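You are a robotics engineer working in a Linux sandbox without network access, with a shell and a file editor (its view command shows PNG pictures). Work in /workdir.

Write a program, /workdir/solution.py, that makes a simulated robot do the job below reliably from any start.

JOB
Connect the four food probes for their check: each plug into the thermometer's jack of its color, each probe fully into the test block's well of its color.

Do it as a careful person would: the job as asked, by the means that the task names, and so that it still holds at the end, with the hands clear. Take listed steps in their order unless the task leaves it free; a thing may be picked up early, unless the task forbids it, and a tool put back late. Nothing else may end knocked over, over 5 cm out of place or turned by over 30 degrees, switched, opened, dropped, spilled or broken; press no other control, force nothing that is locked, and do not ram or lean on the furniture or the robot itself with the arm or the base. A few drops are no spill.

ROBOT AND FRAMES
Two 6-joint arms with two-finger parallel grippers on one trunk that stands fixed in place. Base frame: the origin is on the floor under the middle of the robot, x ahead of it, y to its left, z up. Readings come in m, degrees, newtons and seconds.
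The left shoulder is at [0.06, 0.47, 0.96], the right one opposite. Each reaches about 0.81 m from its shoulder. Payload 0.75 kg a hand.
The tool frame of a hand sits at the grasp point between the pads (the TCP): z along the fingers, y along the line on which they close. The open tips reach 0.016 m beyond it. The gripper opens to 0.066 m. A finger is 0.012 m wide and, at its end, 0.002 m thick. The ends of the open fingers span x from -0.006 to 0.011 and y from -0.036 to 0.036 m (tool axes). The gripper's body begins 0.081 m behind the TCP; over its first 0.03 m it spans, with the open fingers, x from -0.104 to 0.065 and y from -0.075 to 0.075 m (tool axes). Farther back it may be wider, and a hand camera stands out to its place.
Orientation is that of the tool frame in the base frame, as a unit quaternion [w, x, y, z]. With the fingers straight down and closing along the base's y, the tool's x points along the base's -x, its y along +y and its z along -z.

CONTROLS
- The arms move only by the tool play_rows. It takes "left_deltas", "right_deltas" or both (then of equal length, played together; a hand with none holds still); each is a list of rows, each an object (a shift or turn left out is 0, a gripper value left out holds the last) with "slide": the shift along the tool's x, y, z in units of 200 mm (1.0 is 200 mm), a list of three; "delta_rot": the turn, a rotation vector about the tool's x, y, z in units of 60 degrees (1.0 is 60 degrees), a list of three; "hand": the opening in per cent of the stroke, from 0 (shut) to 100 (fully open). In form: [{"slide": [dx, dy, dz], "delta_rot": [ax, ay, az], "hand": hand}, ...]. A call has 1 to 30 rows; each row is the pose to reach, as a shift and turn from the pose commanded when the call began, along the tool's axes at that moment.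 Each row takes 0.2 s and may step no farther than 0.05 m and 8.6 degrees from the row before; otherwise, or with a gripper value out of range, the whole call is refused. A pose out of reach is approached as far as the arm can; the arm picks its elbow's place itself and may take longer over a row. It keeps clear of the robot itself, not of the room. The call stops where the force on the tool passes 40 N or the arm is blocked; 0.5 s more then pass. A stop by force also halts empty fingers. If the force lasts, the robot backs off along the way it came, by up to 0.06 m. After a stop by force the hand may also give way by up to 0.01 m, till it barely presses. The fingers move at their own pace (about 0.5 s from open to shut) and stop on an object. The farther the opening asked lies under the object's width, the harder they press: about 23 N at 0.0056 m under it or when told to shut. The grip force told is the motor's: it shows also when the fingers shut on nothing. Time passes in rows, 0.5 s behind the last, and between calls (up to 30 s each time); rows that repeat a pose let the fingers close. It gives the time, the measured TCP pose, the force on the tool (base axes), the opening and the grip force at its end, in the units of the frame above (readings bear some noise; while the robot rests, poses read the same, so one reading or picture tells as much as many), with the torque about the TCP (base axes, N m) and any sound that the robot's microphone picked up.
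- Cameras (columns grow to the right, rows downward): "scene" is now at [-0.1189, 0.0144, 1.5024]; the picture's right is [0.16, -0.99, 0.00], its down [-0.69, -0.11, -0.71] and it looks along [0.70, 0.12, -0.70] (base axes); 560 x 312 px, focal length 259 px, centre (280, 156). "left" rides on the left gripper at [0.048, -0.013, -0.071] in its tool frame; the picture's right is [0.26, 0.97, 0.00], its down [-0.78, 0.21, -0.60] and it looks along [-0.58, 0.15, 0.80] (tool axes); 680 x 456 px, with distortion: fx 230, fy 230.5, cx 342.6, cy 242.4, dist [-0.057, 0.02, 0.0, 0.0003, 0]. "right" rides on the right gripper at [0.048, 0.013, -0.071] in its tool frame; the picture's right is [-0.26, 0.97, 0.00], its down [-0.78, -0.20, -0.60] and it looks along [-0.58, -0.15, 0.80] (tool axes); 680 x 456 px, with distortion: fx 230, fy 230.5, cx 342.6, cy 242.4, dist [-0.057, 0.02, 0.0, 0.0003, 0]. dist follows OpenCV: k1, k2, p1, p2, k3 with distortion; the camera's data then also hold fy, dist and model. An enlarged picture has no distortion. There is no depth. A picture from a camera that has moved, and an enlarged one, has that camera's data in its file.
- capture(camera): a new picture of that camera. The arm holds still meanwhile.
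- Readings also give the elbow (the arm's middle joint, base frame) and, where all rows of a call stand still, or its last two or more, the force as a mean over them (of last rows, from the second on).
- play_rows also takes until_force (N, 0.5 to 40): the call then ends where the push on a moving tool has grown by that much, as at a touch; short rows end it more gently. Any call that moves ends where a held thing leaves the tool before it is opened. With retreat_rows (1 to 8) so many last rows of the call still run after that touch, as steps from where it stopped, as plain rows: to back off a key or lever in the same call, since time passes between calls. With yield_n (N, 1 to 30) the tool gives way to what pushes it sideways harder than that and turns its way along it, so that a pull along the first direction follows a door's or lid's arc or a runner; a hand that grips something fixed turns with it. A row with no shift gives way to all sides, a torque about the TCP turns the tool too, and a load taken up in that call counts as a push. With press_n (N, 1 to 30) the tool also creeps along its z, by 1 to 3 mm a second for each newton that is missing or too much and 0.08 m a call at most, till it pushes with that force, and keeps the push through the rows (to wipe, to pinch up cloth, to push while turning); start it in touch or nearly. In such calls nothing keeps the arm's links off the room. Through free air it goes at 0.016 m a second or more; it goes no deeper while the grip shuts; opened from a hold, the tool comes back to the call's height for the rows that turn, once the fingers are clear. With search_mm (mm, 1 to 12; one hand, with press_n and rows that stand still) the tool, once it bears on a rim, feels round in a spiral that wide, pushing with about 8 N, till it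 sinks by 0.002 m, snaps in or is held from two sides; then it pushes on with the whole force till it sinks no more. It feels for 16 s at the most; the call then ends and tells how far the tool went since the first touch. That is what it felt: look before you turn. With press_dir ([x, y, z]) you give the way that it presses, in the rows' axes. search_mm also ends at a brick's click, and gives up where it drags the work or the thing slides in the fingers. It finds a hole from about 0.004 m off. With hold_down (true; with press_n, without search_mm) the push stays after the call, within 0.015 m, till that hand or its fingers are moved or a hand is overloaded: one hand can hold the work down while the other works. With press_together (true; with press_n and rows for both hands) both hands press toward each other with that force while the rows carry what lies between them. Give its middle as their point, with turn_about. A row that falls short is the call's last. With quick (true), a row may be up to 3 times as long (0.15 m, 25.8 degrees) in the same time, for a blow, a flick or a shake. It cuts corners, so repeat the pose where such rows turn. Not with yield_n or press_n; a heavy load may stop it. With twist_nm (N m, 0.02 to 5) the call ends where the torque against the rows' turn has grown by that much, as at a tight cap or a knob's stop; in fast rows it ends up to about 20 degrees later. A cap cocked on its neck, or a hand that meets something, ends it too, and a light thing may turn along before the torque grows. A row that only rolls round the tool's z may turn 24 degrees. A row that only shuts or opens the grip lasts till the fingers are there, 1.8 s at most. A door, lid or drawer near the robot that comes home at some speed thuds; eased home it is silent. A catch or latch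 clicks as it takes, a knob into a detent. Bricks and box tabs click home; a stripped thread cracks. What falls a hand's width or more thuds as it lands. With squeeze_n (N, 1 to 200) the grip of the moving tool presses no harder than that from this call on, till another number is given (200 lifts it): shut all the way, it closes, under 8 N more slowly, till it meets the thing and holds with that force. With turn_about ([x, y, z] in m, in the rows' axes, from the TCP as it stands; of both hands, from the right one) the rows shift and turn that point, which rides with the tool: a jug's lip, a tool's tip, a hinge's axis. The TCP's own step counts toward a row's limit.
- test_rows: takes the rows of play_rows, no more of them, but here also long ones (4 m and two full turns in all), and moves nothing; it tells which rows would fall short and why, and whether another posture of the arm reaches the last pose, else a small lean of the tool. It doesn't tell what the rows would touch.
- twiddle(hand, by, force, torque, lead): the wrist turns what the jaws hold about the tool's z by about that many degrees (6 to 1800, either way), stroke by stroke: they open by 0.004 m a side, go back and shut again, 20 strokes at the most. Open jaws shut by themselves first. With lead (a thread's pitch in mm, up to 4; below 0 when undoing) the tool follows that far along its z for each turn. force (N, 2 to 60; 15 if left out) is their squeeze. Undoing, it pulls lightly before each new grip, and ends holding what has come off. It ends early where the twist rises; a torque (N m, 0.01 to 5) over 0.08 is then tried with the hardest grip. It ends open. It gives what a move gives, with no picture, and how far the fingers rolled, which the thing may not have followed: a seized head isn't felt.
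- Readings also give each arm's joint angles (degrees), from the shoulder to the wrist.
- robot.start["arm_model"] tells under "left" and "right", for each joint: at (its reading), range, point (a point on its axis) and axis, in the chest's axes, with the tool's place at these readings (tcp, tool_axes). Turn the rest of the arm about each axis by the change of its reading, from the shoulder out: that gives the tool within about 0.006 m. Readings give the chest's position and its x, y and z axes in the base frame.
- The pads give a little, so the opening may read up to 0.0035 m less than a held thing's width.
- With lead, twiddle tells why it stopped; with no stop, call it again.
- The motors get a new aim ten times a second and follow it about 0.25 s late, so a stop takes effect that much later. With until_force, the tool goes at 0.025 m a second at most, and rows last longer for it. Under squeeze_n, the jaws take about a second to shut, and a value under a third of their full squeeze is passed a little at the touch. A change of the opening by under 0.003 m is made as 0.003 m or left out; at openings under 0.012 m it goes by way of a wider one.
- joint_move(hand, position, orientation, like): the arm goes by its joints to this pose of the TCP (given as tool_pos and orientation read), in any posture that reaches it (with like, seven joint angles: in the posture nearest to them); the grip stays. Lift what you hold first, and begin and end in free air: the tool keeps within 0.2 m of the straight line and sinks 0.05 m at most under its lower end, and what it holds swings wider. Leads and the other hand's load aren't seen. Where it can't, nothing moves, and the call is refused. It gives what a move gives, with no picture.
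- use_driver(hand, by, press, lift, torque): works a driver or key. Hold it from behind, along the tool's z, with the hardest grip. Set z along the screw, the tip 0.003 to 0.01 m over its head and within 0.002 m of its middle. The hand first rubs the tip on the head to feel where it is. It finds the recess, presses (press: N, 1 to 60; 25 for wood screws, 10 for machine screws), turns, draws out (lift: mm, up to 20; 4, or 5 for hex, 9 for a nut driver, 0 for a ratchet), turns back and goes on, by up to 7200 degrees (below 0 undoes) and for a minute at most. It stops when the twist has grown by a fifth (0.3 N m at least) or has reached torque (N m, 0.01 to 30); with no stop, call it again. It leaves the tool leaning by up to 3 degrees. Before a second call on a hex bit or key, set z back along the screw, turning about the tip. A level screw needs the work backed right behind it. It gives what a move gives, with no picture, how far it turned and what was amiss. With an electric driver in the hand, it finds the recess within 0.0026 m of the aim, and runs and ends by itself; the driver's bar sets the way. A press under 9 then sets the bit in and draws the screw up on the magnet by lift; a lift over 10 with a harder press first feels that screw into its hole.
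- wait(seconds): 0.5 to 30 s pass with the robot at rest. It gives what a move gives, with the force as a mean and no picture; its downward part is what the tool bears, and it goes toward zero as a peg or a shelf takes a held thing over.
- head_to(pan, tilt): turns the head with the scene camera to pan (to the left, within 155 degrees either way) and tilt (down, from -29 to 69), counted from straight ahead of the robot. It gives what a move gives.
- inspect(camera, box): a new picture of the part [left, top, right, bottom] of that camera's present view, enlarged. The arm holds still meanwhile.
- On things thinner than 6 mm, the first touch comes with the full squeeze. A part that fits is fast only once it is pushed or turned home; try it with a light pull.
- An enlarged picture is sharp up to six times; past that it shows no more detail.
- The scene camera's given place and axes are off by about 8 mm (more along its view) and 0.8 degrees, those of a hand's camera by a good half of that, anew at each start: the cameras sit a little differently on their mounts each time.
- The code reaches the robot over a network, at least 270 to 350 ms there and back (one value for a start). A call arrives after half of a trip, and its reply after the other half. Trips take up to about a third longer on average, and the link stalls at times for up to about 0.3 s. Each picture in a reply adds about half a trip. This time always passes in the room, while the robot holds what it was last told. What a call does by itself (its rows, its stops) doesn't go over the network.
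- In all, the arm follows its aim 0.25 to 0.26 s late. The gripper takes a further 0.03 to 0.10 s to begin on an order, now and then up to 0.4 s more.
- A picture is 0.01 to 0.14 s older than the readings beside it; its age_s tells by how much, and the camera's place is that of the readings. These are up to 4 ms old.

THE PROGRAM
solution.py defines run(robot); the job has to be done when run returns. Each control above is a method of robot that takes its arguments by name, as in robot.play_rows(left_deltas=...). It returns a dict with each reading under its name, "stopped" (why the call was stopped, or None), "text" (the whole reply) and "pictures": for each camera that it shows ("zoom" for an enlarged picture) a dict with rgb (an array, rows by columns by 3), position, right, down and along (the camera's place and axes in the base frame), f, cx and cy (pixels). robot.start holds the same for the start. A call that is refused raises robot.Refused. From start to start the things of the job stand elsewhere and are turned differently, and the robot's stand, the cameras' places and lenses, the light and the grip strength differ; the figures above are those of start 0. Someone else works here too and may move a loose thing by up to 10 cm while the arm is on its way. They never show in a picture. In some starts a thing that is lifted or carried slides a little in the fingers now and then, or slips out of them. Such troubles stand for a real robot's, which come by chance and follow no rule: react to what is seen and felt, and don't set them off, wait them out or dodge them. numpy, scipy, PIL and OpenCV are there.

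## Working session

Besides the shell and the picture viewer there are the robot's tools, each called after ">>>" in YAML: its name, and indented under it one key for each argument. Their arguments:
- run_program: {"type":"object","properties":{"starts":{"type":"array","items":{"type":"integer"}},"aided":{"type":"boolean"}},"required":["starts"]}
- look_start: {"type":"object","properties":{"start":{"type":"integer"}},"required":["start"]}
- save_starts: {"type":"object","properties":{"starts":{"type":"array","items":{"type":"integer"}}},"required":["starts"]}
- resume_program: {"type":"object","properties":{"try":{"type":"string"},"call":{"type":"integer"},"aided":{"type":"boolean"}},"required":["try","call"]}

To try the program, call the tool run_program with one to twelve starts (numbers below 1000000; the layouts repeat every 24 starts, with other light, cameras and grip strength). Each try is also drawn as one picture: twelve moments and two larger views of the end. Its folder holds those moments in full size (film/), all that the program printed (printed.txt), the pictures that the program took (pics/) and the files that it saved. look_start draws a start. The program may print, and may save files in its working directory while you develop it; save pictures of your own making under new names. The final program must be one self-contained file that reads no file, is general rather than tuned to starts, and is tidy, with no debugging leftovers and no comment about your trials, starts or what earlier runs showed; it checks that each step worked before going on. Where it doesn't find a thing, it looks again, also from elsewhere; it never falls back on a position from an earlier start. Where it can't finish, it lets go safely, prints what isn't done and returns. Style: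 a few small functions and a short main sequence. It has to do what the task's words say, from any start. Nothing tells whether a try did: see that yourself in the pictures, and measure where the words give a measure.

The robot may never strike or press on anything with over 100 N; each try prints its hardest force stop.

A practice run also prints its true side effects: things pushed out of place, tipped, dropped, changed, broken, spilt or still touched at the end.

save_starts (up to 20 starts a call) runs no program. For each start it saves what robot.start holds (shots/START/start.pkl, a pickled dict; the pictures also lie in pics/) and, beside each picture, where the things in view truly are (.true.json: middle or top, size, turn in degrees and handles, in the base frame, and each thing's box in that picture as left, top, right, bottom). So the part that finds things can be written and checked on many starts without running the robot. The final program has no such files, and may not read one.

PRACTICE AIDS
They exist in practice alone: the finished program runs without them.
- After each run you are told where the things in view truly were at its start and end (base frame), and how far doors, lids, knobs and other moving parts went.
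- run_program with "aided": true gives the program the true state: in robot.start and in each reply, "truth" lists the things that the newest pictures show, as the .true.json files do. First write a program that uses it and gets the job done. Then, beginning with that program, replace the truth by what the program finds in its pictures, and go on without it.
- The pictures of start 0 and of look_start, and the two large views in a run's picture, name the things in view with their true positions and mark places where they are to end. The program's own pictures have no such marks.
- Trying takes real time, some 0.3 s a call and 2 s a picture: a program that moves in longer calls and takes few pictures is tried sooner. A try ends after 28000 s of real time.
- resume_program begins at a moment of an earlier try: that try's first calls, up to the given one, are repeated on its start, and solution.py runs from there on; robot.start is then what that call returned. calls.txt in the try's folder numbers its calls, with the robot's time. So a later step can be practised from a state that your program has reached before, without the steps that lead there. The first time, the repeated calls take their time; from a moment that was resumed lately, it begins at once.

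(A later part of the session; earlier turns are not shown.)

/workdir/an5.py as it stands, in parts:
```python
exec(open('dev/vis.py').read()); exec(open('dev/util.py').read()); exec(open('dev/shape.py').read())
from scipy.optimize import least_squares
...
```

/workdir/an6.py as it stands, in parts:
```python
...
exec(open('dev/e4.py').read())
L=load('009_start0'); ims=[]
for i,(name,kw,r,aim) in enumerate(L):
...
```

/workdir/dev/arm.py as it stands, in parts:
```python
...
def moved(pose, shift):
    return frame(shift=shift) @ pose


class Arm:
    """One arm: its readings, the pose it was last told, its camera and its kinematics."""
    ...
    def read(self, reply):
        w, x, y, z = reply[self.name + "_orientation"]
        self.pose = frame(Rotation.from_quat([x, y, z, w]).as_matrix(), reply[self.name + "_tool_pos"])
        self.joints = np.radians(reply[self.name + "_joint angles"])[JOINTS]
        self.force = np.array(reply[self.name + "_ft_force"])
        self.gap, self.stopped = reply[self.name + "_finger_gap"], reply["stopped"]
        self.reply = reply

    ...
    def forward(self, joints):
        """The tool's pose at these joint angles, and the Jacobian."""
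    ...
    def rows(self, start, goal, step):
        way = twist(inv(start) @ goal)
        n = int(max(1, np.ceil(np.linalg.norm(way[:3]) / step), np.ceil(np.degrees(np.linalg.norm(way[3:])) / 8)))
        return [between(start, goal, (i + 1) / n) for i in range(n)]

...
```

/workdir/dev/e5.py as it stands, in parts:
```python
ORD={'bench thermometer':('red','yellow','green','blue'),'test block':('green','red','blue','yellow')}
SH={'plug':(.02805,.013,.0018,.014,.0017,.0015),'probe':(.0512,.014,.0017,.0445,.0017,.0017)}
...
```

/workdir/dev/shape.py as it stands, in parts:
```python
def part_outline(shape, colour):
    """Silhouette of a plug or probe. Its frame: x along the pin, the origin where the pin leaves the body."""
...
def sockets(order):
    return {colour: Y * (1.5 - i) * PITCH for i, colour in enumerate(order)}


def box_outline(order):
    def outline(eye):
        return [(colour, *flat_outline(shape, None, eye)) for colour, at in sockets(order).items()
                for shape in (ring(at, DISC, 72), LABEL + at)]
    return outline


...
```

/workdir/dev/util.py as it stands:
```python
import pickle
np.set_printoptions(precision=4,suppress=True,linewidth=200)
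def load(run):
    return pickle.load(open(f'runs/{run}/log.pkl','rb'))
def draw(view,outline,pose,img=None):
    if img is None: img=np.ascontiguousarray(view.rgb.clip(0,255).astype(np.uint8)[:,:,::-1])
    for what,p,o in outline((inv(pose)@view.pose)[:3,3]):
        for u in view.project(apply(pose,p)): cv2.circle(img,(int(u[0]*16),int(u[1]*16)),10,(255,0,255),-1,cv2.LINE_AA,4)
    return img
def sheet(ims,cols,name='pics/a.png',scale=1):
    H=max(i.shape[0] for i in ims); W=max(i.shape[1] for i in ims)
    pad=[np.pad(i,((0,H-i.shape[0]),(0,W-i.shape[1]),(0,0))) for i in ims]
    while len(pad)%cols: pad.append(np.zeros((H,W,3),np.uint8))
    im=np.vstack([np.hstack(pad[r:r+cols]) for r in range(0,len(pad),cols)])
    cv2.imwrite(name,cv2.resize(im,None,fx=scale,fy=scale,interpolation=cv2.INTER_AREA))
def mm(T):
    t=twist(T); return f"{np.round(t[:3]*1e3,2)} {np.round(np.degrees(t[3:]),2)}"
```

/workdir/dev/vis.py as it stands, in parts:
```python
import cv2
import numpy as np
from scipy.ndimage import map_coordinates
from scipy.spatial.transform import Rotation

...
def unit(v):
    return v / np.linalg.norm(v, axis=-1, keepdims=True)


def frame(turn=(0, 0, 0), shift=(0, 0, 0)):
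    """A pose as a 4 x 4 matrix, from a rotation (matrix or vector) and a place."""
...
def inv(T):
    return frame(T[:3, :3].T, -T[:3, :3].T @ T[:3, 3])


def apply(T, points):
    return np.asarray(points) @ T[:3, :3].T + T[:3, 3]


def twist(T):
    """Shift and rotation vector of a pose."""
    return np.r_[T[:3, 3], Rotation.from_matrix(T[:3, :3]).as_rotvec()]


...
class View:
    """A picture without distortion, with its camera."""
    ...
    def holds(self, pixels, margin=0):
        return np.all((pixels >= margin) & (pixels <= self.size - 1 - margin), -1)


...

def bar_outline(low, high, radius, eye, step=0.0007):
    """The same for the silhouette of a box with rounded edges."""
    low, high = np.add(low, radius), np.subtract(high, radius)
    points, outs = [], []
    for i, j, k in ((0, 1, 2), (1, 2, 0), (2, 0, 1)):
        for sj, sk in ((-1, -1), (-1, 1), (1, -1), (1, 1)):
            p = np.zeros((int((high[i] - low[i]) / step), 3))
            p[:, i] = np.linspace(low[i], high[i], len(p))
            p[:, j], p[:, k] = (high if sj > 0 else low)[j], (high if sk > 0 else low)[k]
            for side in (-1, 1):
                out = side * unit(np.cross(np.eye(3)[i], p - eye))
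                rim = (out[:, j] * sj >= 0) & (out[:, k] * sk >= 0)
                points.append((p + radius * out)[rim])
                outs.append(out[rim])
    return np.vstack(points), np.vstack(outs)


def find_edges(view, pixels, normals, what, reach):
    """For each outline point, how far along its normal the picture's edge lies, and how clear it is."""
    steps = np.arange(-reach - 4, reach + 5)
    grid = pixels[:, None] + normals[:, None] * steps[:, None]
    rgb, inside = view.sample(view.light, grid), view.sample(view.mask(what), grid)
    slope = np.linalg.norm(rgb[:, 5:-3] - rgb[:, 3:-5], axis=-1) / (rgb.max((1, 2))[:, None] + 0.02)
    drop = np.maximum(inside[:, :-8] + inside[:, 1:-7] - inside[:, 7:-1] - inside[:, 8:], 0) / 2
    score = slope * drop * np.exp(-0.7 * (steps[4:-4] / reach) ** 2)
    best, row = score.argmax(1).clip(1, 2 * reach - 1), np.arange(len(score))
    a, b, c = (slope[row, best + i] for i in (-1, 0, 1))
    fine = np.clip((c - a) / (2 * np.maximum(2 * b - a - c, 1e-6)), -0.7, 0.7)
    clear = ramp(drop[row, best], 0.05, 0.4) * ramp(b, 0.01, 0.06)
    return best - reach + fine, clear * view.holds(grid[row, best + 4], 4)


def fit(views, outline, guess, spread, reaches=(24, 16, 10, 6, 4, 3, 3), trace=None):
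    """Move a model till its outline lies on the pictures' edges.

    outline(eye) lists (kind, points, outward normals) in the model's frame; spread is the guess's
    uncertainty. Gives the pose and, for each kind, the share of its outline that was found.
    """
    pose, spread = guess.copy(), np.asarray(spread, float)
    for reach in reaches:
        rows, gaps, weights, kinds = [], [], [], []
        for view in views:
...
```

View /workdir/pics/a.png

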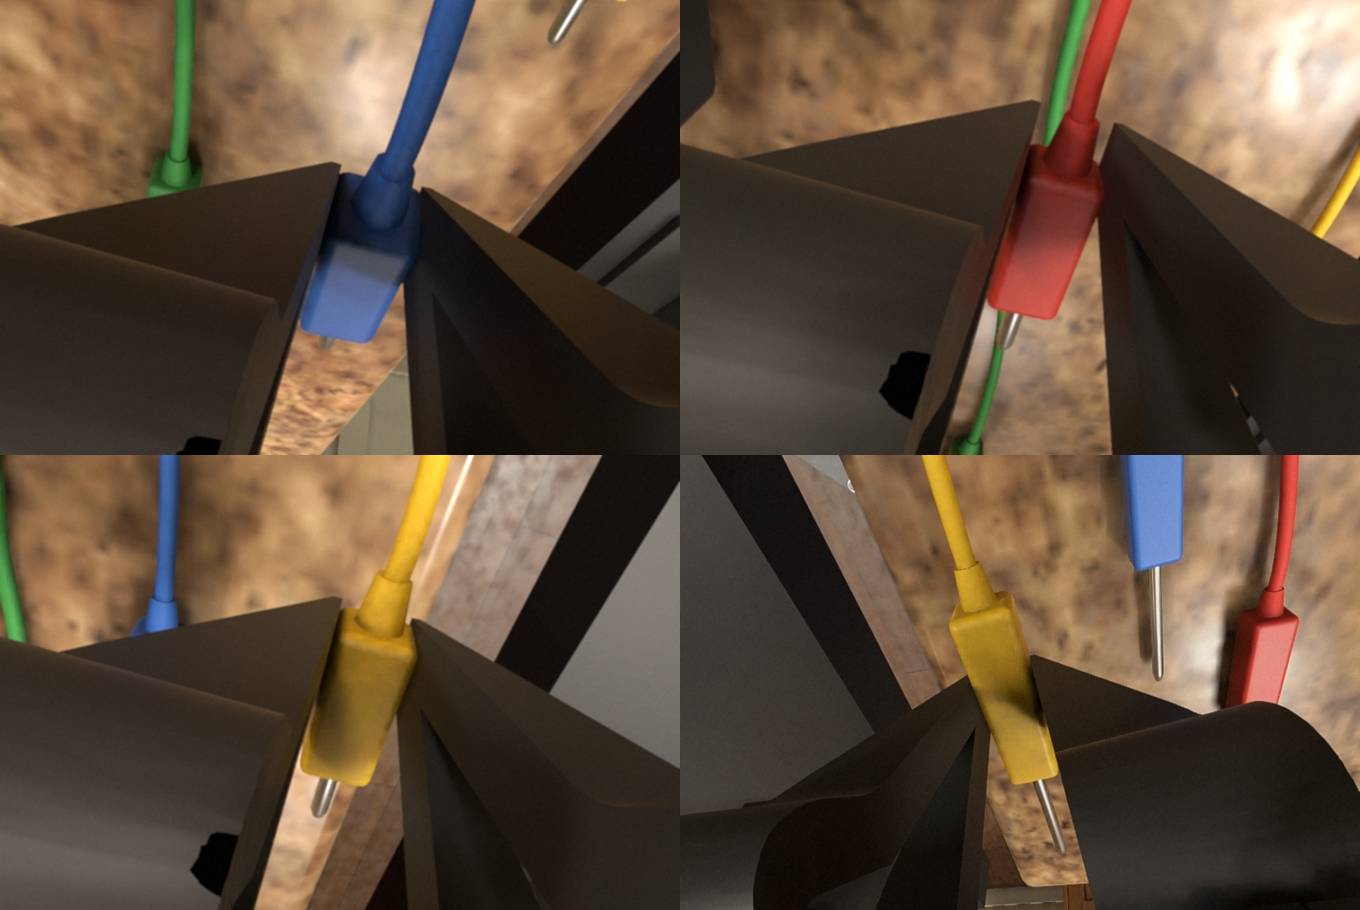

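```bash
cd /workdir; python - <<'EOF'
s=open('dev/vis.py').read()
old=s[s.index("def bar_outline"):s.index("def find_edges")]
new='''def bar_outline(low, high, radius, eye, step=0.0007):
    """The same for the silhouette of a box with rounded edges."""
    middle, half = np.add(low, high) / 2, np.subtract(high, low) / 2 - radius
    points, outs = [], []
    for signs in itertools.product((-1, 0, 1), repeat=3):
        signs = np.array(signs)
        if np.all(signs):
            p = middle + signs * half
            across, a = unit(np.cross(p - eye, X)), np.arange(0, 2 * np.pi, 0.15)[:, None]
            out = np.cos(a) * across + np.sin(a) * np.cross(unit(p - eye), across)
        elif np.count_nonzero(signs) == 2:
            along = 1 - np.abs(signs)
            p = middle + signs * half + np.outer(np.arange(-half @ along, half @ along, step), along)
            out = unit(np.cross(along, p - eye))
            out = out * np.sign(out @ signs)[:, None]
        else:
            continue
        rim = np.all(out * signs >= 0, 1)
        points.append((p + radius * out)[rim])
        outs.append(out[rim])
    return np.vstack(points), np.vstack(outs)


'''
s=s.replace(old,new).replace("import cv2\n","import itertools\n\nimport cv2\n").replace("from scipy.ndimage import map_coordinates\n","")
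open('dev/vis.py','w').write(s)
EOF
cat > an8.py <<'EOF'
import sys,time
src=''.join(open(f'dev/{n}.py').read() for n in ('vis','shape','util','arm','e5'))
exec(src)
ims=[]
for run in ('010_start0','009_start0'):
  T={}
  n=0
  for c,a,r,aim in load(run):
    T.update({t['name']:t for t in r.get('truth',[])})
    if r.get('tag') in('servo','push'):
        col=r.get('col','yellow'); kind=r.get('kind') or ('plug' if a['camera']=='left' else 'probe')
        box='bench thermometer' if kind=='plug' else 'test block'
        if r['tag']=='push':
            n+=1
            if n>(16 if col=='blue' else 2): continue
        else: n=0
        v=View(r['pictures']['zoom']); S=SH[kind]; body=lambda e:part_outline(S,col)(e)[:1]
        at=frame(shift=sockets(ORD[box])[col]); B=r['box']
        B,shb=fit([v],box_outline(ORD[box]),B,[.01]*3+[.05]*3)
        P0=r['fit']; u=unit(apply(P0,[-S[0]/2,0,0])-v.eye); res=[]
        t0=time.time()
        for d in (-.009,-.006,-.003,0,.003,.006):
            P,sh=fit([v],body,moved(P0,u*d),[.005]*3+[.02,.05,.02],reaches=(10,6,4,3,3)); res.append((sh[col],d,P))
        sh,d,P=max(res,key=lambda x:x[0])
        t=T[box]; Bt=frame([0,0,np.radians(t['yaw']+90)],t['centre'])@frame(shift=[-0.039,0,0.002])
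        tr=apply(inv(Bt@at),T[col+' '+kind]['centre']); mid=[(S[3]-S[0]-.008)/2,0,0]
        e=apply(inv(B@at)@P,mid)-tr; e0=apply(inv(B@at)@P0,mid)-tr; w=B[:3,:3].T@u
        print(run[:3],col,kind,r['tag'],'old %.1f new %.1f'%(e0@w*1e3,e@w*1e3),np.round((e-w*(e@w))*1e3,1),np.round(np.degrees(twist(inv(B@at)@P)[3:]),1),'box %.2f'%shb[col],[(round(x[0],2),round((apply(inv(B@at)@x[2],mid)-tr)@w*1e3,1)) for x in res][::2].__repr__().replace('np.float64',''),round(sh,2))
        im=draw(v,body,P); ims.append(draw(v,box_outline(ORD[box]),B,im))
print(time.time()-t0)
EOF
python an8.py
```

```text
010 blue plug servo old 4.2 new 3.6 [-0.1  0.7  0.1] [-0.5  1.5  7.2] box 0.36 [((0.92), (3.2)), ((0.92), (3.6)), ((0.91), (3.9))] 0.92
010 blue plug servo old -4.7 new -5.2 [-1.4 -0.9 -1.8] [0.3 1.2 0.4] box 0.56 [((0.73), (-5.6)), ((0.73), (-5.2)), ((0.72), (-4.8))] 0.73
010 blue plug servo old -4.7 new -5.5 [-1.4 -1.8 -1.9] [0.5 1.7 0.3] box 0.51 [((0.76), (-5.5)), ((0.74), (-5.1)), ((0.74), (-4.7))] 0.76
010 blue plug servo old 4.6 new 3.7 [-0.1  0.5 -0. ] [-0.1 -1.1  0.2] box 0.62 [((0.64), (3.7)), ((0.63), (4.0)), ((0.62), (4.4))] 0.64
010 blue plug servo old 4.6 new 4.0 [-0.2  0.1 -0.3] [0.6 0.1 0.3] box 0.58 [((0.73), (4.0)), ((0.7), (4.4)), ((0.69), (4.7))] 0.73
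010 blue plug servo old 4.7 new 4.2 [-0.2  0.4 -0.1] [ 0.5 -0.2  0.1] box 0.63 [((0.69), (4.2)), ((0.68), (4.5)), ((0.65), (4.8))] 0.69
010 blue plug servo old 3.9 new 3.2 [ 0.2 -0.   0.3] [ 0.5 -0.   0.1] box 0.63 [((0.71), (3.2)), ((0.67), (3.7)), ((0.66), (3.9))] 0.71
010 blue plug push old 4.2 new 3.7 [0.3 0.2 0.3] [0.6 0.1 1.1] box 0.63 [((0.67), (3.7)), ((0.67), (3.9)), ((0.66), (4.1))] 0.67
010 blue plug push old 2.7 new 2.1 [ 0.3 -0.6  0.2] [0.2 0.5 0.3] box 0.63 [((0.73), (2.1)), ((0.71), (2.4)), ((0.7), (2.5))] 0.73
010 blue plug push old 3.0 new 2.5 [ 0.3 -0.5  0.2] [ 0.3 -0.1  0.3] box 0.63 [((0.69), (2.5)), ((0.68), (2.7)), ((0.66), (2.8))] 0.69
010 blue plug push old 3.3 new 2.3 [0.2 0.7 0.4] [ 0.6 -1.6 -0.5] box 0.63 [((0.66), (2.0)), ((0.67), (2.3)), ((0.66), (2.5))] 0.67
010 blue plug push old 3.8 new 3.1 [0.4 0.2 0.5] [-0.  -1.5 -1.8] box 0.63 [((0.65), (2.8)), ((0.64), (3.2)), ((0.63), (3.3))] 0.66
010 blue plug push old 3.7 new 2.3 [ 0.1 -0.2  0.1] [-0.1 -1.1 -2.7] box 0.64 [((0.64), (2.3)), ((0.63), (2.6)), ((0.63), (3.0))] 0.64
010 blue plug push old 3.4 new 2.1 [ 0.3 -0.3  0.3] [-0.4 -0.5 -4.7] box 0.63 [((0.64), (1.7)), ((0.65), (2.1)), ((0.65), (2.6))] 0.65
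010 blue plug push old 2.3 new 1.1 [-0.1  0.8 -0.1] [-0.6 -0.3 -4.6] box 0.65 [((0.45), (-1.6)), ((0.61), (1.3)), ((0.58), (2.1))] 0.61
010 blue plug push old 2.0 new 0.9 [-0.2 -0.1 -0.2] [-0.9  0.1 -4.6] box 0.65 [((0.56), (0.1)), ((0.58), (0.5)), ((0.61), (0.9))] 0.61
010 blue plug push old 0.3 new -1.9 [ 0.7 -0.5  0.8] [-0.9 -0.1 -7. ] box 0.66 [((0.42), (-1.9)), ((0.4), (-1.3)), ((0.4), (-0.8))] 0.42
010 blue plug push old 3.1 new 1.9 [ 0.3 -0.2  0.3] [-1.3  0.4 -4.9] box 0.67 [((0.4), (-2.2)), ((0.52), (1.1)), ((0.55), (1.6))] 0.55
010 blue plug push old 2.5 new 1.9 [ 0.3 -0.8  0.3] [-0.6  0.3 -7.4] box 0.70 [((0.41), (-2.3)), ((0.43), (1.1)), ((0.43), (1.7))] 0.43
010 blue plug push old 2.2 new -3.4 [ 0.5 -0.9  0.5] [-0.5 -0.1 -7.4] box 0.66 [((0.39), (-3.4)), ((0.37), (-2.6)), ((0.37), (-1.8))] 0.39
010 blue plug push old 1.7 new -5.8 [ 1.1 -1.2  1.2] [-0.1 -2.2 -7.7] box 0.70 [((0.31), (-6.0)), ((0.31), (-5.9)), ((0.3), (-2.1))] 0.35
010 blue plug push old 5.7 new 2.9 [-0.5  0.1 -0.5] [-0.   0.8 -7. ] box 0.71 [((0.28), (2.8)), ((0.29), (4.1)), ((0.31), (5.4))] 0.32
010 blue plug push old 6.6 new 4.3 [-0.5 -0.2 -0.5] [ 0.2  2.  -7.2] box 0.71 [((0.29), (2.4)), ((0.29), (3.7)), ((0.21), (6.8))] 0.3
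010 red plug servo old 7.0 new 3.4 [0.  1.3 0.3] [0.4 2.3 4.7] box 0.53 [((0.72), (1.8)), ((0.76), (3.4)), ((0.73), (6.4))] 0.76
010 red plug servo old 7.8 new 4.6 [0.2 0.5 0.3] [ 2.4 -1.7  1.7] box 0.79 [((0.72), (3.8)), ((0.66), (5.2)), ((0.64), (6.9))] 0.74
010 red plug servo old 7.6 new 3.6 [-0.1  0.1 -0. ] [ 2.  -1.3 -0.4] box 0.77 [((0.74), (3.2)), ((0.75), (3.6)), ((0.62), (7.3))] 0.75
010 red plug servo old 7.1 new 4.6 [-0.4  0.9 -0.1] [ 0.9 -1.6 -0.1] box 0.65 [((0.57), (4.6)), ((0.54), (5.4)), ((0.51), (5.9))] 0.57
010 red plug push old 6.2 new 4.2 [-0.7 -0.  -0.5] [ 1.1 -1.4  0.1] box 0.82 [((0.59), (4.2)), ((0.59), (4.6)), ((0.58), (5.0))] 0.59
010 red plug push old 3.6 new 1.9 [-0.7  0.1 -0.4] [ 0.4 -2.2  1.6] box 0.89 [((0.62), (1.5)), ((0.62), (1.7)), ((0.62), (2.1))] 0.63
009 yellow plug servo old 0.6 new 0.9 [-0.1 -0.5 -0.1] [-0.1  2.2  6.8] box 0.53 [((0.8), (0.8)), ((0.8), (0.9)), ((0.81), (1.0))] 0.81
009 yellow plug servo old 0.9 new 0.9 [0.5 0.2 0.3] [-0.9  0.1  1. ] box 0.79 [((0.92), (0.9)), ((0.92), (0.9)), ((0.92), (1.0))] 0.92
009 yellow plug servo old 1.4 new 1.5 [ 0.1 -0.4 -0. ] [-1.3 -0.6  0.1] box 0.75 [((0.91), (1.4)), ((0.91), (1.5)), ((0.91), (1.5))] 0.91
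009 yellow plug servo old 0.9 new 0.8 [-0.2  0.3 -0.1] [-1.2 -0.2 -0.1] box 0.70 [((0.88), (0.8)), ((0.88), (0.8)), ((0.88), (0.8))] 0.88
009 yellow plug push old 0.8 new 1.0 [-0.3  0.  -0.2] [-1.7 -0.6 -0.5] box 0.61 [((0.79), (0.9)), ((0.79), (0.9)), ((0.8), (1.0))] 0.8
009 yellow plug push old 0.3 new 0.4 [-0.2  0.  -0.1] [-1.6  0.2 -0.5] box 0.61 [((0.74), (0.2)), ((0.75), (0.3)), ((0.76), (0.5))] 0.76
009 yellow probe servo old 6.6 new 6.6 [-11.7   6.8  -8.3] [-3.9 -1.9 -2.4] box 0.07 [((0.89), (6.6)), ((0.88), (6.9)), ((0.84), (7.3))] 0.89
009 yellow probe servo old 1.4 new 1.6 [-0.2  0.6 -0.2] [-3.3  4.   5.3] box 0.83 [((0.89), (1.6)), ((0.89), (1.6)), ((0.89), (1.7))] 0.89
009 yellow probe servo old 2.2 new 2.5 [0.3 0.9 0. ] [-2.4  0.7  3.3] box 0.69 [((0.87), (2.5)), ((0.87), (2.5)), ((0.87), (2.5))] 0.87
009 yellow probe servo old 3.2 new 2.5 [-0.4  0.9 -0.4] [-2.9 -2.2  2.6] box 0.67 [((0.8), (2.5)), ((0.69), (4.6)), ((0.65), (4.8))] 0.8
009 yellow probe servo old 2.4 new 1.2 [-1.3 -1.  -0.5] [-17.3   0.6   1.7] box 0.45 [((0.79), (1.2)), ((0.62), (2.1)), ((0.68), (2.5))] 0.79
009 yellow probe servo old 3.9 new 4.9 [-0.7 -0.9 -0.2] [-9.1  2.6 -1.3] box 0.74 [((0.67), (3.9)), ((0.69), (4.0)), ((0.68), (4.0))] 0.75
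009 yellow probe servo old 4.8 new 5.1 [ 0.3 -0.4  0.3] [-9.   0.6 -0. ] box 0.61 [((0.71), (3.0)), ((0.76), (3.4)), ((0.75), (3.5))] 0.78
009 yellow probe push old 1.8 new 2.1 [ 0.2  0.9 -0.1] [-1.6 -1.2  0.8] box 0.77 [((0.88), (2.1)), ((0.88), (2.1)), ((0.89), (2.1))] 0.89
009 yellow probe push old 2.4 new 2.9 [ 0.   0.4 -0.1] [-1.3 -1.1 -1.1] box 0.85 [((0.87), (2.8)), ((0.87), (2.8)), ((0.87), (2.9))] 0.87
0.06892061233520508
```

```bash
cd /workdir; cat >> dev/util.py <<'EOF'
def show(trace,pad=25,scale=3,gain=1.0):
    v=trace[0][0]; px=np.vstack([t[2] for t in trace]); px=px[v.holds(px)]; lo=np.maximum(px.min(0)-pad,0).astype(int); hi=np.minimum(px.max(0)+pad,v.size).astype(int)
    im=np.ascontiguousarray((255*(v.rgb/255).clip(0,1)**gain).astype(np.uint8)[lo[1]:hi[1],lo[0]:hi[0],::-1]); im=cv2.resize(im,None,fx=scale,fy=scale,interpolation=cv2.INTER_CUBIC)
    for _,what,p,n,g,c in trace:
        for a,b,w in zip(p,p+n*g[:,None],c):
            cv2.circle(im,tuple(((a-lo+.5)*scale*16-8).astype(int)),14,(255,0,255),-1,cv2.LINE_AA,4)
            if w>.2: cv2.circle(im,tuple(((b-lo+.5)*scale*16-8).astype(int)),14,(0,255,0),-1,cv2.LINE_AA,4)
    return im
EOF
cat > an8.py <<'EOF'
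import sys,time
src=''.join(open(f'dev/{n}.py').read() for n in ('vis','shape','util','arm','e5'))
exec(src)
ims=[]
for run in ('010_start0','009_start0'):
  n=0
  for c,a,r,aim in load(run):
    if r.get('tag') in('servo',):
        col=r.get('col','yellow'); kind=r.get('kind') or ('plug' if a['camera']=='left' else 'probe')
        n+=1
        if (run[:3],n) not in (('010',5),('010',9),('009',2)): continue
        v=View(r['pictures']['zoom']); S=SH[kind]; body=lambda e:part_outline(S,col)(e)[:1]
        P0=r['fit']; u=unit(apply(P0,[-S[0]/2,0,0])-v.eye); tr=[]
        P,sh=fit([v],body,moved(P0,u*-.004),[.005]*3+[.02,.05,.02],reaches=(10,6,4,3,3),trace=tr)
        ims.append(show(tr,gain=.7))
sheet(ims,3)
EOF
rm -f pics/a.png; python an8.py
```

```text
(no output)
```

View /workdir/pics/a.png

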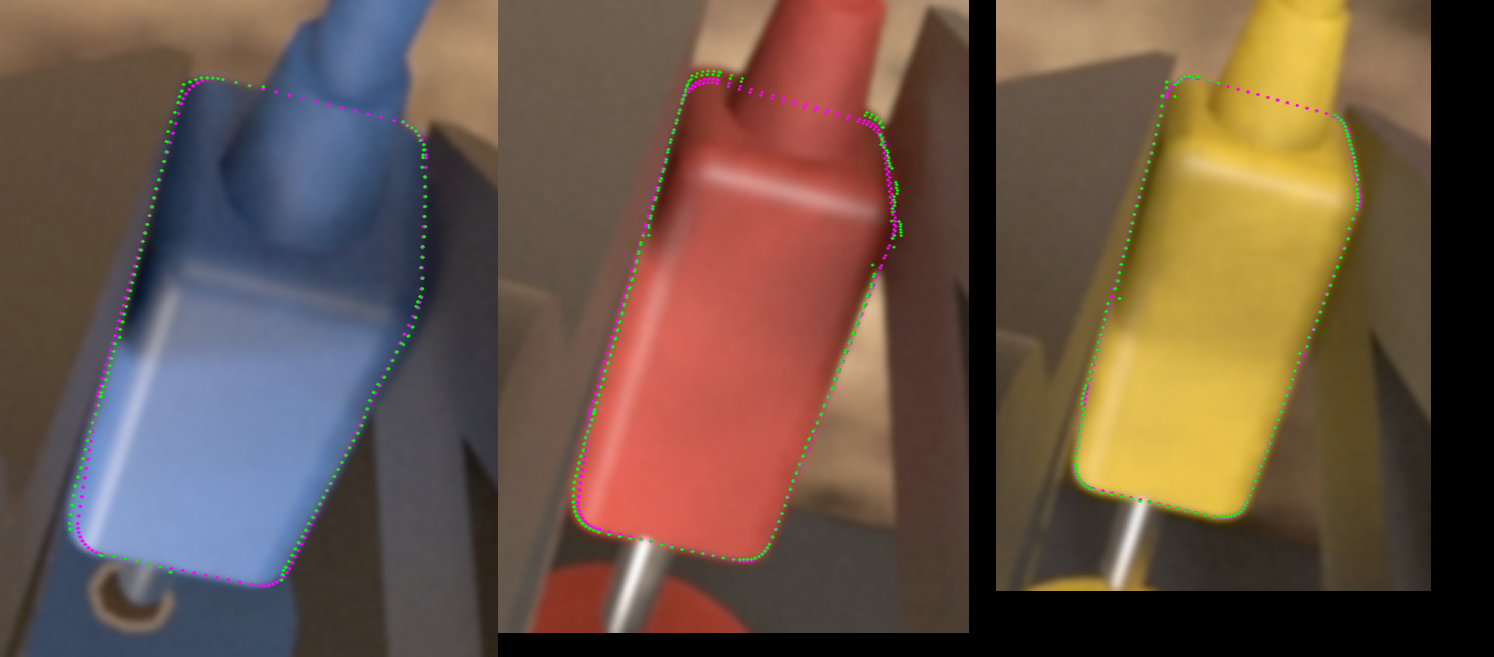

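```bash
cd /workdir; cat > an8.py <<'EOF'
import sys,time
src=''.join(open(f'dev/{n}.py').read() for n in ('vis','shape','util','arm','e5'))
exec(src)
def held(S,col,mode):
    def outline(eye):
        _,p,o=part_outline(S,col)(eye)[0]
        near=o[:,1]*np.sign(eye[1])
        keep=np.ones(len(p),bool)
        if mode>=1: keep&=(near<.6)|(p[:,0]>-.003)
        if mode>=2: keep&=(near>-.6)|(p[:,0]>-.008)
        if mode>=3: keep&=(near<.6)
        return [(col,p[keep],o[keep])]
    return outline
ims=[]
for run in ('010_start0','009_start0'):
  T={}
  n=0
  for c,a,r,aim in load(run):
    T.update({t['name']:t for t in r.get('truth',[])})
    if r.get('tag') in('servo','push'):
        col=r.get('col','yellow'); kind=r.get('kind') or ('plug' if a['camera']=='left' else 'probe')
        box='bench thermometer' if kind=='plug' else 'test block'
        if r['tag']=='push':
            n+=1
            if n>(3 if col=='blue' else 2): continue
        else: n=0
        v=View(r['pictures']['zoom']); S=SH[kind]
        at=frame(shift=sockets(ORD[box])[col]); B=r['box']; ub=unit(B[:3,3]-v.eye)
        B,shb=max((fit([v],box_outline(ORD[box]),moved(B,ub*d),[.01]*3+[.05]*3) for d in (-.008,0,.008)),key=lambda x:x[1][col])
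        t=T[box]; Bt=frame([0,0,np.radians(t['yaw']+90)],t['centre'])@frame(shift=[-0.039,0,0.002])
        tr=apply(inv(Bt@at),T[col+' '+kind]['centre']); mid=[(S[3]-S[0]-.008)/2,0,0]
        P0=r['fit']; u=unit(apply(P0,[-S[0]/2,0,0])-v.eye); w=B[:3,:3].T@u
        s=''
        for mode in (0,1,2,3):
            P,sh=max((fit([v],held(S,col,mode),moved(P0,u*d),[.01]*3+[.01,.05,.01],reaches=(10,6,4,3,3)) for d in (-.008,-.004,0,.004)),key=lambda x:x[1][col])
            e=apply(inv(B@at)@P,mid)-tr
            s+=' | %.1f p%.1f s%.2f'%(e@w*1e3,np.degrees(twist(inv(P0)@P)[4]),sh[col])
        print(run[:3],col,kind,r['tag'],'box %.2f'%shb[col],s)
EOF
python an8.py
```

```text
010 blue plug servo box 0.36  | 3.9 p-0.5 s0.90 | 3.0 p0.5 s0.86 | 3.0 p0.5 s0.80 | 3.1 p0.4 s0.82
010 blue plug servo box 0.70  | 4.4 p0.1 s0.73 | 2.6 p1.6 s0.71 | 2.7 p1.5 s0.53 | 3.5 p0.7 s0.56
010 blue plug servo box 0.51  | -4.9 p-0.0 s0.74 | -6.7 p1.7 s0.71 | -6.2 p1.0 s0.56 | -6.0 p0.9 s0.53
010 blue plug servo box 0.62  | 4.4 p-0.7 s0.60 | 2.3 p0.7 s0.56 | -12.1 p-0.6 s0.44 | 3.8 p0.2 s0.26
010 blue plug servo box 0.58  | 4.8 p-0.6 s0.71 | 2.9 p1.5 s0.70 | 3.7 p0.6 s0.51 | 3.5 p0.9 s0.53
010 blue plug servo box 0.63  | 4.8 p-0.8 s0.67 | 2.5 p1.7 s0.65 | 3.0 p1.0 s0.49 | 3.5 p0.6 s0.47
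010 blue plug servo box 0.63  | 3.8 p-0.6 s0.69 | 1.8 p1.7 s0.65 | 2.3 p1.1 s0.46 | 3.3 p-0.0 s0.49
010 blue plug push box 0.63  | 4.2 p-0.2 s0.65 | 2.2 p2.2 s0.62 | 3.1 p1.0 s0.47 | 3.5 p0.7 s0.40
010 blue plug push box 0.63  | 2.5 p-0.1 s0.71 | 2.2 p0.4 s0.66 | 2.0 p0.7 s0.53 | 2.2 p0.6 s0.40
010 blue plug push box 0.63  | 2.9 p-0.3 s0.68 | 2.7 p0.4 s0.62 | 2.6 p0.7 s0.45 | 2.5 p0.5 s0.32
010 red plug servo box 0.53  | 6.6 p-0.5 s0.74 | 0.7 p-0.8 s0.77 | 0.6 p-0.5 s0.78 | 0.3 p-0.2 s0.84
010 red plug servo box 0.79  | 7.1 p-0.7 s0.64 | 1.4 p-0.9 s0.76 | 1.3 p-0.4 s0.75 | 1.1 p-0.3 s0.84
010 red plug servo box 0.77  | 7.2 p-0.3 s0.64 | 1.0 p-0.8 s0.72 | 0.9 p-0.3 s0.76 | 0.7 p-0.1 s0.82
010 red plug servo box 0.65  | 5.4 p-1.0 s0.58 | 0.5 p-0.5 s0.57 | 0.5 p-0.4 s0.54 | 0.4 p-0.3 s0.52
010 red plug push box 0.82  | 4.8 p-1.1 s0.59 | 0.5 p-0.4 s0.52 | 0.4 p-0.0 s0.46 | 0.3 p0.1 s0.43
010 red plug push box 0.89  | 1.9 p-2.1 s0.62 | 1.4 p-2.9 s0.61 | 0.6 p-0.5 s0.54 | 0.5 p-0.5 s0.39
009 yellow plug servo box 0.53  | 1.0 p-0.4 s0.81 | 1.0 p-0.6 s0.83 | 0.9 p-0.1 s0.86 | 0.6 p0.0 s0.81
009 yellow plug servo box 0.80  | 0.9 p-0.2 s0.92 | 0.9 p-0.2 s0.91 | 0.8 p-0.1 s0.86 | 0.7 p0.0 s0.81
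009 yellow plug servo box 0.75  | 1.4 p-0.3 s0.91 | 1.4 p-0.2 s0.91 | 1.3 p-0.1 s0.85 | 1.3 p0.0 s0.80
009 yellow plug servo box 0.70  | 0.8 p0.2 s0.88 | 0.7 p0.3 s0.91 | 0.7 p-0.1 s0.86 | 0.6 p0.1 s0.81
009 yellow plug push box 0.61  | 1.0 p-0.4 s0.79 | 0.9 p-0.3 s0.77 | 0.8 p-0.1 s0.64 | 0.9 p-0.1 s0.54
009 yellow plug push box 0.62  | 0.4 p-0.4 s0.76 | 0.2 p-0.3 s0.71 | -0.0 p0.1 s0.53 | 1.1 p-0.2 s0.44
009 yellow probe servo box 0.07  | 7.0 p-0.3 s0.87 | 5.2 p1.3 s0.80 | 5.1 p0.3 s0.83 | 5.4 p-0.1 s0.81
009 yellow probe servo box 0.83  | 1.7 p0.1 s0.89 | 1.7 p-0.1 s0.91 | 1.7 p0.0 s0.83 | 1.8 p-0.1 s0.83
009 yellow probe servo box 0.71  | 2.5 p-0.2 s0.86 | 2.6 p-0.4 s0.86 | 2.5 p-0.0 s0.76 | 2.6 p-0.1 s0.83
009 yellow probe servo box 0.67  | 2.6 p1.1 s0.73 | 3.0 p0.4 s0.81 | 3.0 p-0.4 s0.66 | 2.9 p-0.3 s0.81
009 yellow probe servo box 0.45  | 2.2 p0.1 s0.79 | 0.8 p0.6 s0.79 | 1.2 p0.0 s0.77 | 1.2 p0.0 s0.80
009 yellow probe servo box 0.75  | 5.5 p-0.4 s0.75 | 2.1 p0.1 s0.75 | 2.3 p0.0 s0.68 | 2.3 p0.1 s0.73
009 yellow probe servo box 0.61  | 4.9 p0.7 s0.79 | 5.6 p-0.6 s0.76 | 5.1 p-0.6 s0.69 | 2.3 p-0.0 s0.73
009 yellow probe push box 0.77  | 2.1 p-0.4 s0.88 | 2.1 p-0.6 s0.88 | 2.1 p-0.2 s0.80 | 2.1 p-0.1 s0.83
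009 yellow probe push box 0.86  | 2.8 p-0.4 s0.88 | 2.9 p-1.1 s0.85 | 2.9 p0.0 s0.72 | 2.9 p0.1 s0.81
```

```bash
cd /workdir; cat > an9.py <<'EOF'
import sys,time
src=''.join(open(f'dev/{n}.py').read() for n in ('vis','shape','util','arm','e5'))
exec(src)
class R: pass
for run,st in (('010_start0',0),('009_start0',0),('007_start1',1),('007_start21',21)):
  r0=R(); r0.start=pickle.load(open(f'shots/{st}/start.pkl','rb')); r0.start.setdefault('stopped',None)
  for h in ('left','right'):
    a=Arm(r0,h); D=[];T=[]
    for c,arg,r,aim in load(run):
        if c=='play_rows' and h+'_deltas' in arg and not r['stopped']:
            a.read(r); P,J=a.forward(a.joints)
            e=np.r_[aim[:3,3]-a.pose[:3,3],Rotation.from_matrix(aim[:3,:3]@a.pose[:3,:3].T).as_rotvec()]
            D.append(np.linalg.solve(J,e)); T.append(-J.T@np.r_[a.force,r[h+'_wrist_torque']])
    if len(D)<8: continue
    D,T=np.array(D),np.array(T)
    print(run,h,len(D),np.round(np.degrees(a.limits)).tolist() if run[:3]=='010' else '')
    for j in range(6):
        k,b=np.polyfit(D[:,j],T[:,j],1); print('  j',j,'K %.1f b %.2f res %.2f range deg %.2f %.2f'%(k,b,np.std(T[:,j]-k*D[:,j]-b),*np.degrees([D[:,j].min(),D[:,j].max()])))
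EOF
python an9.py
```

```text
010_start0 left 60 [[-175.0, 175.0], [-104.0, 70.0], [2.0, 178.0], [-175.0, 175.0], [-105.0, 126.0], [-175.0, 175.0]]
  j 0 K 62.5 b 0.18 res 0.61 range deg -3.65 0.30
  j 1 K 28.2 b 0.05 res 0.69 range deg -2.05 0.41
  j 2 K 145.5 b -1.76 res 1.66 range deg -1.66 1.35
  j 3 K 59.4 b -0.09 res 0.33 range deg -2.15 0.37
  j 4 K 112.1 b 1.00 res 1.24 range deg -2.84 0.09
  j 5 K 9.0 b -0.02 res 0.05 range deg -3.74 0.89
009_start0 left 25 
  j 0 K 43.4 b 0.03 res 0.30 range deg -0.91 0.54
  j 1 K 18.6 b -0.21 res 0.54 range deg -2.22 0.12
  j 2 K 244.2 b -0.39 res 0.86 range deg -0.91 0.29
  j 3 K 53.9 b -0.05 res 0.12 range deg -0.27 0.32
  j 4 K 119.1 b 0.41 res 0.50 range deg -1.99 0.02
  j 5 K 7.0 b 0.04 res 0.03 range deg -1.36 0.32
009_start0 right 32 
  j 0 K 73.4 b -0.02 res 0.28 range deg -4.34 0.11
  j 1 K 77.0 b -0.04 res 0.91 range deg -2.85 0.09
  j 2 K 161.1 b -3.91 res 2.41 range deg -0.29 1.54
  j 3 K 67.9 b -0.10 res 0.15 range deg -1.93 0.19
  j 4 K 124.3 b 1.15 res 0.64 range deg -3.48 -0.03
  j 5 K 9.8 b -0.00 res 0.03 range deg -2.52 0.43Traceback (most recent call last):
  File "/workdir/an9.py", line 12, in <module>
    e=np.r_[aim[:3,3]-a.pose[:3,3],Rotation.from_matrix(aim[:3,:3]@a.pose[:3,:3].T).as_rotvec()]
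            ~~~^^^^^^
KeyError: (slice(None, 3, None), 3)
```

```bash
cd /workdir; cat > an9.py <<'EOF'
import sys,time
src=''.join(open(f'dev/{n}.py').read() for n in ('vis','shape','util','arm','e5'))
exec(src)
class R: pass
for run,st in (('010_start0',0),('009_start0',0)):
  r0=R(); r0.start=pickle.load(open(f'shots/{st}/start.pkl','rb')); r0.start.setdefault('stopped',None)
  for h in ('left','right'):
    a=Arm(r0,h); segs=[[]]
    for c,arg,r,aim in load(run):
        if c=='play_rows' and h+'_deltas' in arg:
            if r['stopped']: segs.append([]); continue
            a.read(r); P,J=a.forward(a.joints)
            e=np.r_[aim[:3,3]-a.pose[:3,3],Rotation.from_matrix(aim[:3,:3]@a.pose[:3,:3].T).as_rotvec()]
            segs[-1].append(np.r_[np.linalg.solve(J,e),-J.T@np.r_[a.force,r[h+'_wrist_torque']]])
    for s in segs:
      if len(s)<12: continue
      s=np.array(s)[3:]; D,T=s[:,:6],s[:,6:]
      print(run,h,len(D))
      for j in range(6):
        k,b=np.polyfit(D[:,j],T[:,j],1); print('  j',j,'K %.1f b %.2f res %.2f range deg %.2f %.2f tau %.2f %.2f'%(k,b,np.std(T[:,j]-k*D[:,j]-b),*np.degrees([D[:,j].min(),D[:,j].max()]),T[:,j].min(),T[:,j].max()))
print(r['text'] if 0 else [x[2]['text'] for x in load('010_start0') if x[0]=='play_rows'][20])
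EOF
python an9.py
```

```text
010_start0 left 29
  j 0 K 65.9 b 0.19 res 0.36 range deg -2.59 0.30 tau -2.93 0.45
  j 1 K 39.3 b 0.21 res 0.81 range deg -1.81 0.41 tau -1.42 2.72
  j 2 K 207.0 b -0.44 res 0.57 range deg -1.66 0.92 tau -6.87 2.87
  j 3 K 75.3 b -0.05 res 0.22 range deg -1.25 0.30 tau -1.78 0.12
  j 4 K 156.7 b 1.36 res 0.92 range deg -2.78 0.00 tau -6.59 1.69
  j 5 K 7.9 b -0.04 res 0.04 range deg -1.84 0.40 tau -0.29 0.04
010_start0 left 18
  j 0 K 82.8 b 0.42 res 0.26 range deg -3.65 -0.21 tau -4.68 0.20
  j 1 K 62.1 b -0.16 res 0.43 range deg -0.67 -0.02 tau -1.64 0.60
  j 2 K 274.2 b -3.74 res 0.85 range deg -0.62 0.50 tau -6.59 -1.48
  j 3 K 64.1 b -0.15 res 0.11 range deg -2.15 0.23 tau -2.43 0.08
  j 4 K 170.2 b 3.10 res 0.41 range deg -2.84 -1.34 tau -5.25 -0.86
  j 5 K 11.7 b 0.06 res 0.03 range deg -3.74 -0.05 tau -0.75 0.01
009_start0 left 20
  j 0 K 57.0 b 0.13 res 0.29 range deg -0.91 0.11 tau -0.97 0.34
  j 1 K 15.6 b -0.26 res 0.59 range deg -2.22 0.06 tau -1.53 1.07
  j 2 K 228.4 b -0.79 res 0.59 range deg -0.91 0.29 tau -5.05 -0.06
  j 3 K 57.7 b -0.05 res 0.11 range deg -0.27 0.25 tau -0.41 0.21
  j 4 K 130.2 b 0.58 res 0.40 range deg -1.99 -0.35 tau -3.79 0.21
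  j 5 K 8.7 b 0.06 res 0.02 range deg -1.36 0.13 tau -0.17 0.06
009_start0 right 27
  j 0 K 75.4 b 0.08 res 0.26 range deg -4.34 0.10 tau -5.85 0.23
  j 1 K 72.3 b -0.24 res 0.91 range deg -2.85 -0.23 tau -3.73 0.43
  j 2 K 190.8 b -4.61 res 2.00 range deg -0.29 1.54 tau -8.85 -0.50
  j 3 K 67.8 b -0.11 res 0.12 range deg -1.93 0.10 tau -2.49 0.06
  j 4 K 131.4 b 1.41 res 0.63 range deg -3.48 -0.84 tau -6.40 0.29
  j 5 K 10.1 b 0.01 res 0.03 range deg -2.52 0.20 tau -0.42 0.04
time_s: 59.3
left_tool_pos: [0.4335, 0.1363, 0.9551]
left_orientation: [0.186, 0.069, 0.98, 0.015]
left_ft_force: [-10.8, 7.9, 0.7]
left_mean force: [-11.72, 9.2, 0.74]
left_wrist_torque: [0.07, -0.05, 0.22]
left_finger_gap: 0.0122
left_grasp_force: 23.0
left_joint angles: [48.1, 20.3, 0.0, 85.1, -18.3, 61.3, 46.9]
left_elbow: [0.1669, 0.3511, 1.221]
right_tool_pos: [0.3009, -0.4705, 1.157]
right_orientation: [-0.007, 0.003, 1.0, 0.001]
right_ft_force: [-0.6, 0.4, 0.7]
right_mean force: [-0.19, 0.23, 0.18]
right_wrist_torque: [0.02, 0.05, -0.04]
right_finger_gap: 0.0659
right_grasp_force: 0.0
right_joint angles: [-0.2, -19.0, 0.0, 90.8, 0.1, 109.1, 0.1]
right_elbow: [0.019, -0.47, 1.2633]
left joints allow a turn about the tool's z of: [220.0, -130.0]
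chest position: [-0.0002, 0.0004, 0.9601]
chest axes: [[1.0, 0.0, 0.0002], [0.0, 1.0, -0.0001], [-0.0002, 0.0001, 1.0]]
head pan, tilt: [9.3, 44.5]
```

```bash
cd /workdir; cat > an9.py <<'EOF'
import sys,time
src=''.join(open(f'dev/{n}.py').read() for n in ('vis','shape','util','arm','e5'))
exec(src)
class R: pass
r0=R(); r0.start=pickle.load(open(f'shots/0/start.pkl','rb')); r0.start.setdefault('stopped',None)
h='right'; a=Arm(r0,h); rows=[]
for c,arg,r,aim in load('009_start0'):
    if c=='play_rows' and h+'_deltas' in arg:
        a.read(r); P,J=a.forward(a.joints)
        T=P@inv(a.pose)@aim; q=a.joints.copy()
        for _ in range(8):
            P1,J1=a.forward(q); q+=np.linalg.solve(J1,np.r_[T[:3,3]-P1[:3,3],Rotation.from_matrix(T[:3,:3]@P1[:3,:3].T).as_rotvec()])
        rows.append((np.degrees(q-a.joints),-J.T@np.r_[r.get(h+'_mean force',a.force),r[h+'_wrist_torque']],r[h+'_wrist_torque']))
for d,t,m in rows[-19::2]: print(np.round(d,2),np.round(t,2),m)
EOF
python an9.py
```

```text
[-0.45 -0.3   0.04  0.04 -1.05 -0.46] [-0.29 -0.26 -2.15 -0.17 -1.52 -0.12] [0.07, -0.12, -0.12]
[-1.12 -0.44  0.08 -0.4  -2.1  -1.85] [-1.46  0.12 -4.2  -0.67 -3.43 -0.35] [-0.02, -0.17, -0.35]
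[-1.61 -0.5  -0.08 -0.62 -2.15 -2.32] [-1.93 -0.63 -4.69 -0.93 -3.56 -0.37] [-0.01, -0.08, -0.37]
[-1.84 -0.73  0.01 -0.83 -1.94 -0.35] [-2.29 -2.04 -4.59 -1.07 -2.92 -0.05] [0.04, 0.15, -0.05]
[-2.43 -0.71 -0.23 -0.97 -1.73  0.21] [-3.01 -2.28 -4.7  -1.3  -3.02  0.04] [-0.02, 0.22, 0.04]
[-3.16 -0.77 -0.36 -1.15 -2.29 -0.62] [-4.44 -1.77 -6.07 -1.75 -4.37 -0.15] [0.05, -0.11, -0.15]
[-3.75 -0.92 -0.68 -1.4  -2.81 -1.44] [-4.96 -3.3  -7.92 -2.06 -5.37 -0.27] [0.08, -0.02, -0.27]
[-4.33 -0.98 -0.76 -1.66 -3.18 -2.03] [-5.77 -3.19 -8.77 -2.46 -6.39 -0.35] [0.1, 0.08, -0.35]
[-4.31 -1.12 -0.28 -1.62 -3.37 -2.51] [-5.09 -2.85 -8.28 -2.2  -6.34 -0.42] [0.11, 0.07, -0.42]
[ 0.1  -2.7   1.28 -0.19 -1.29  0.17] [-0.29 -1.27 -0.5  -0.14  0.29  0.03] [0.09, -0.05, 0.03]
```

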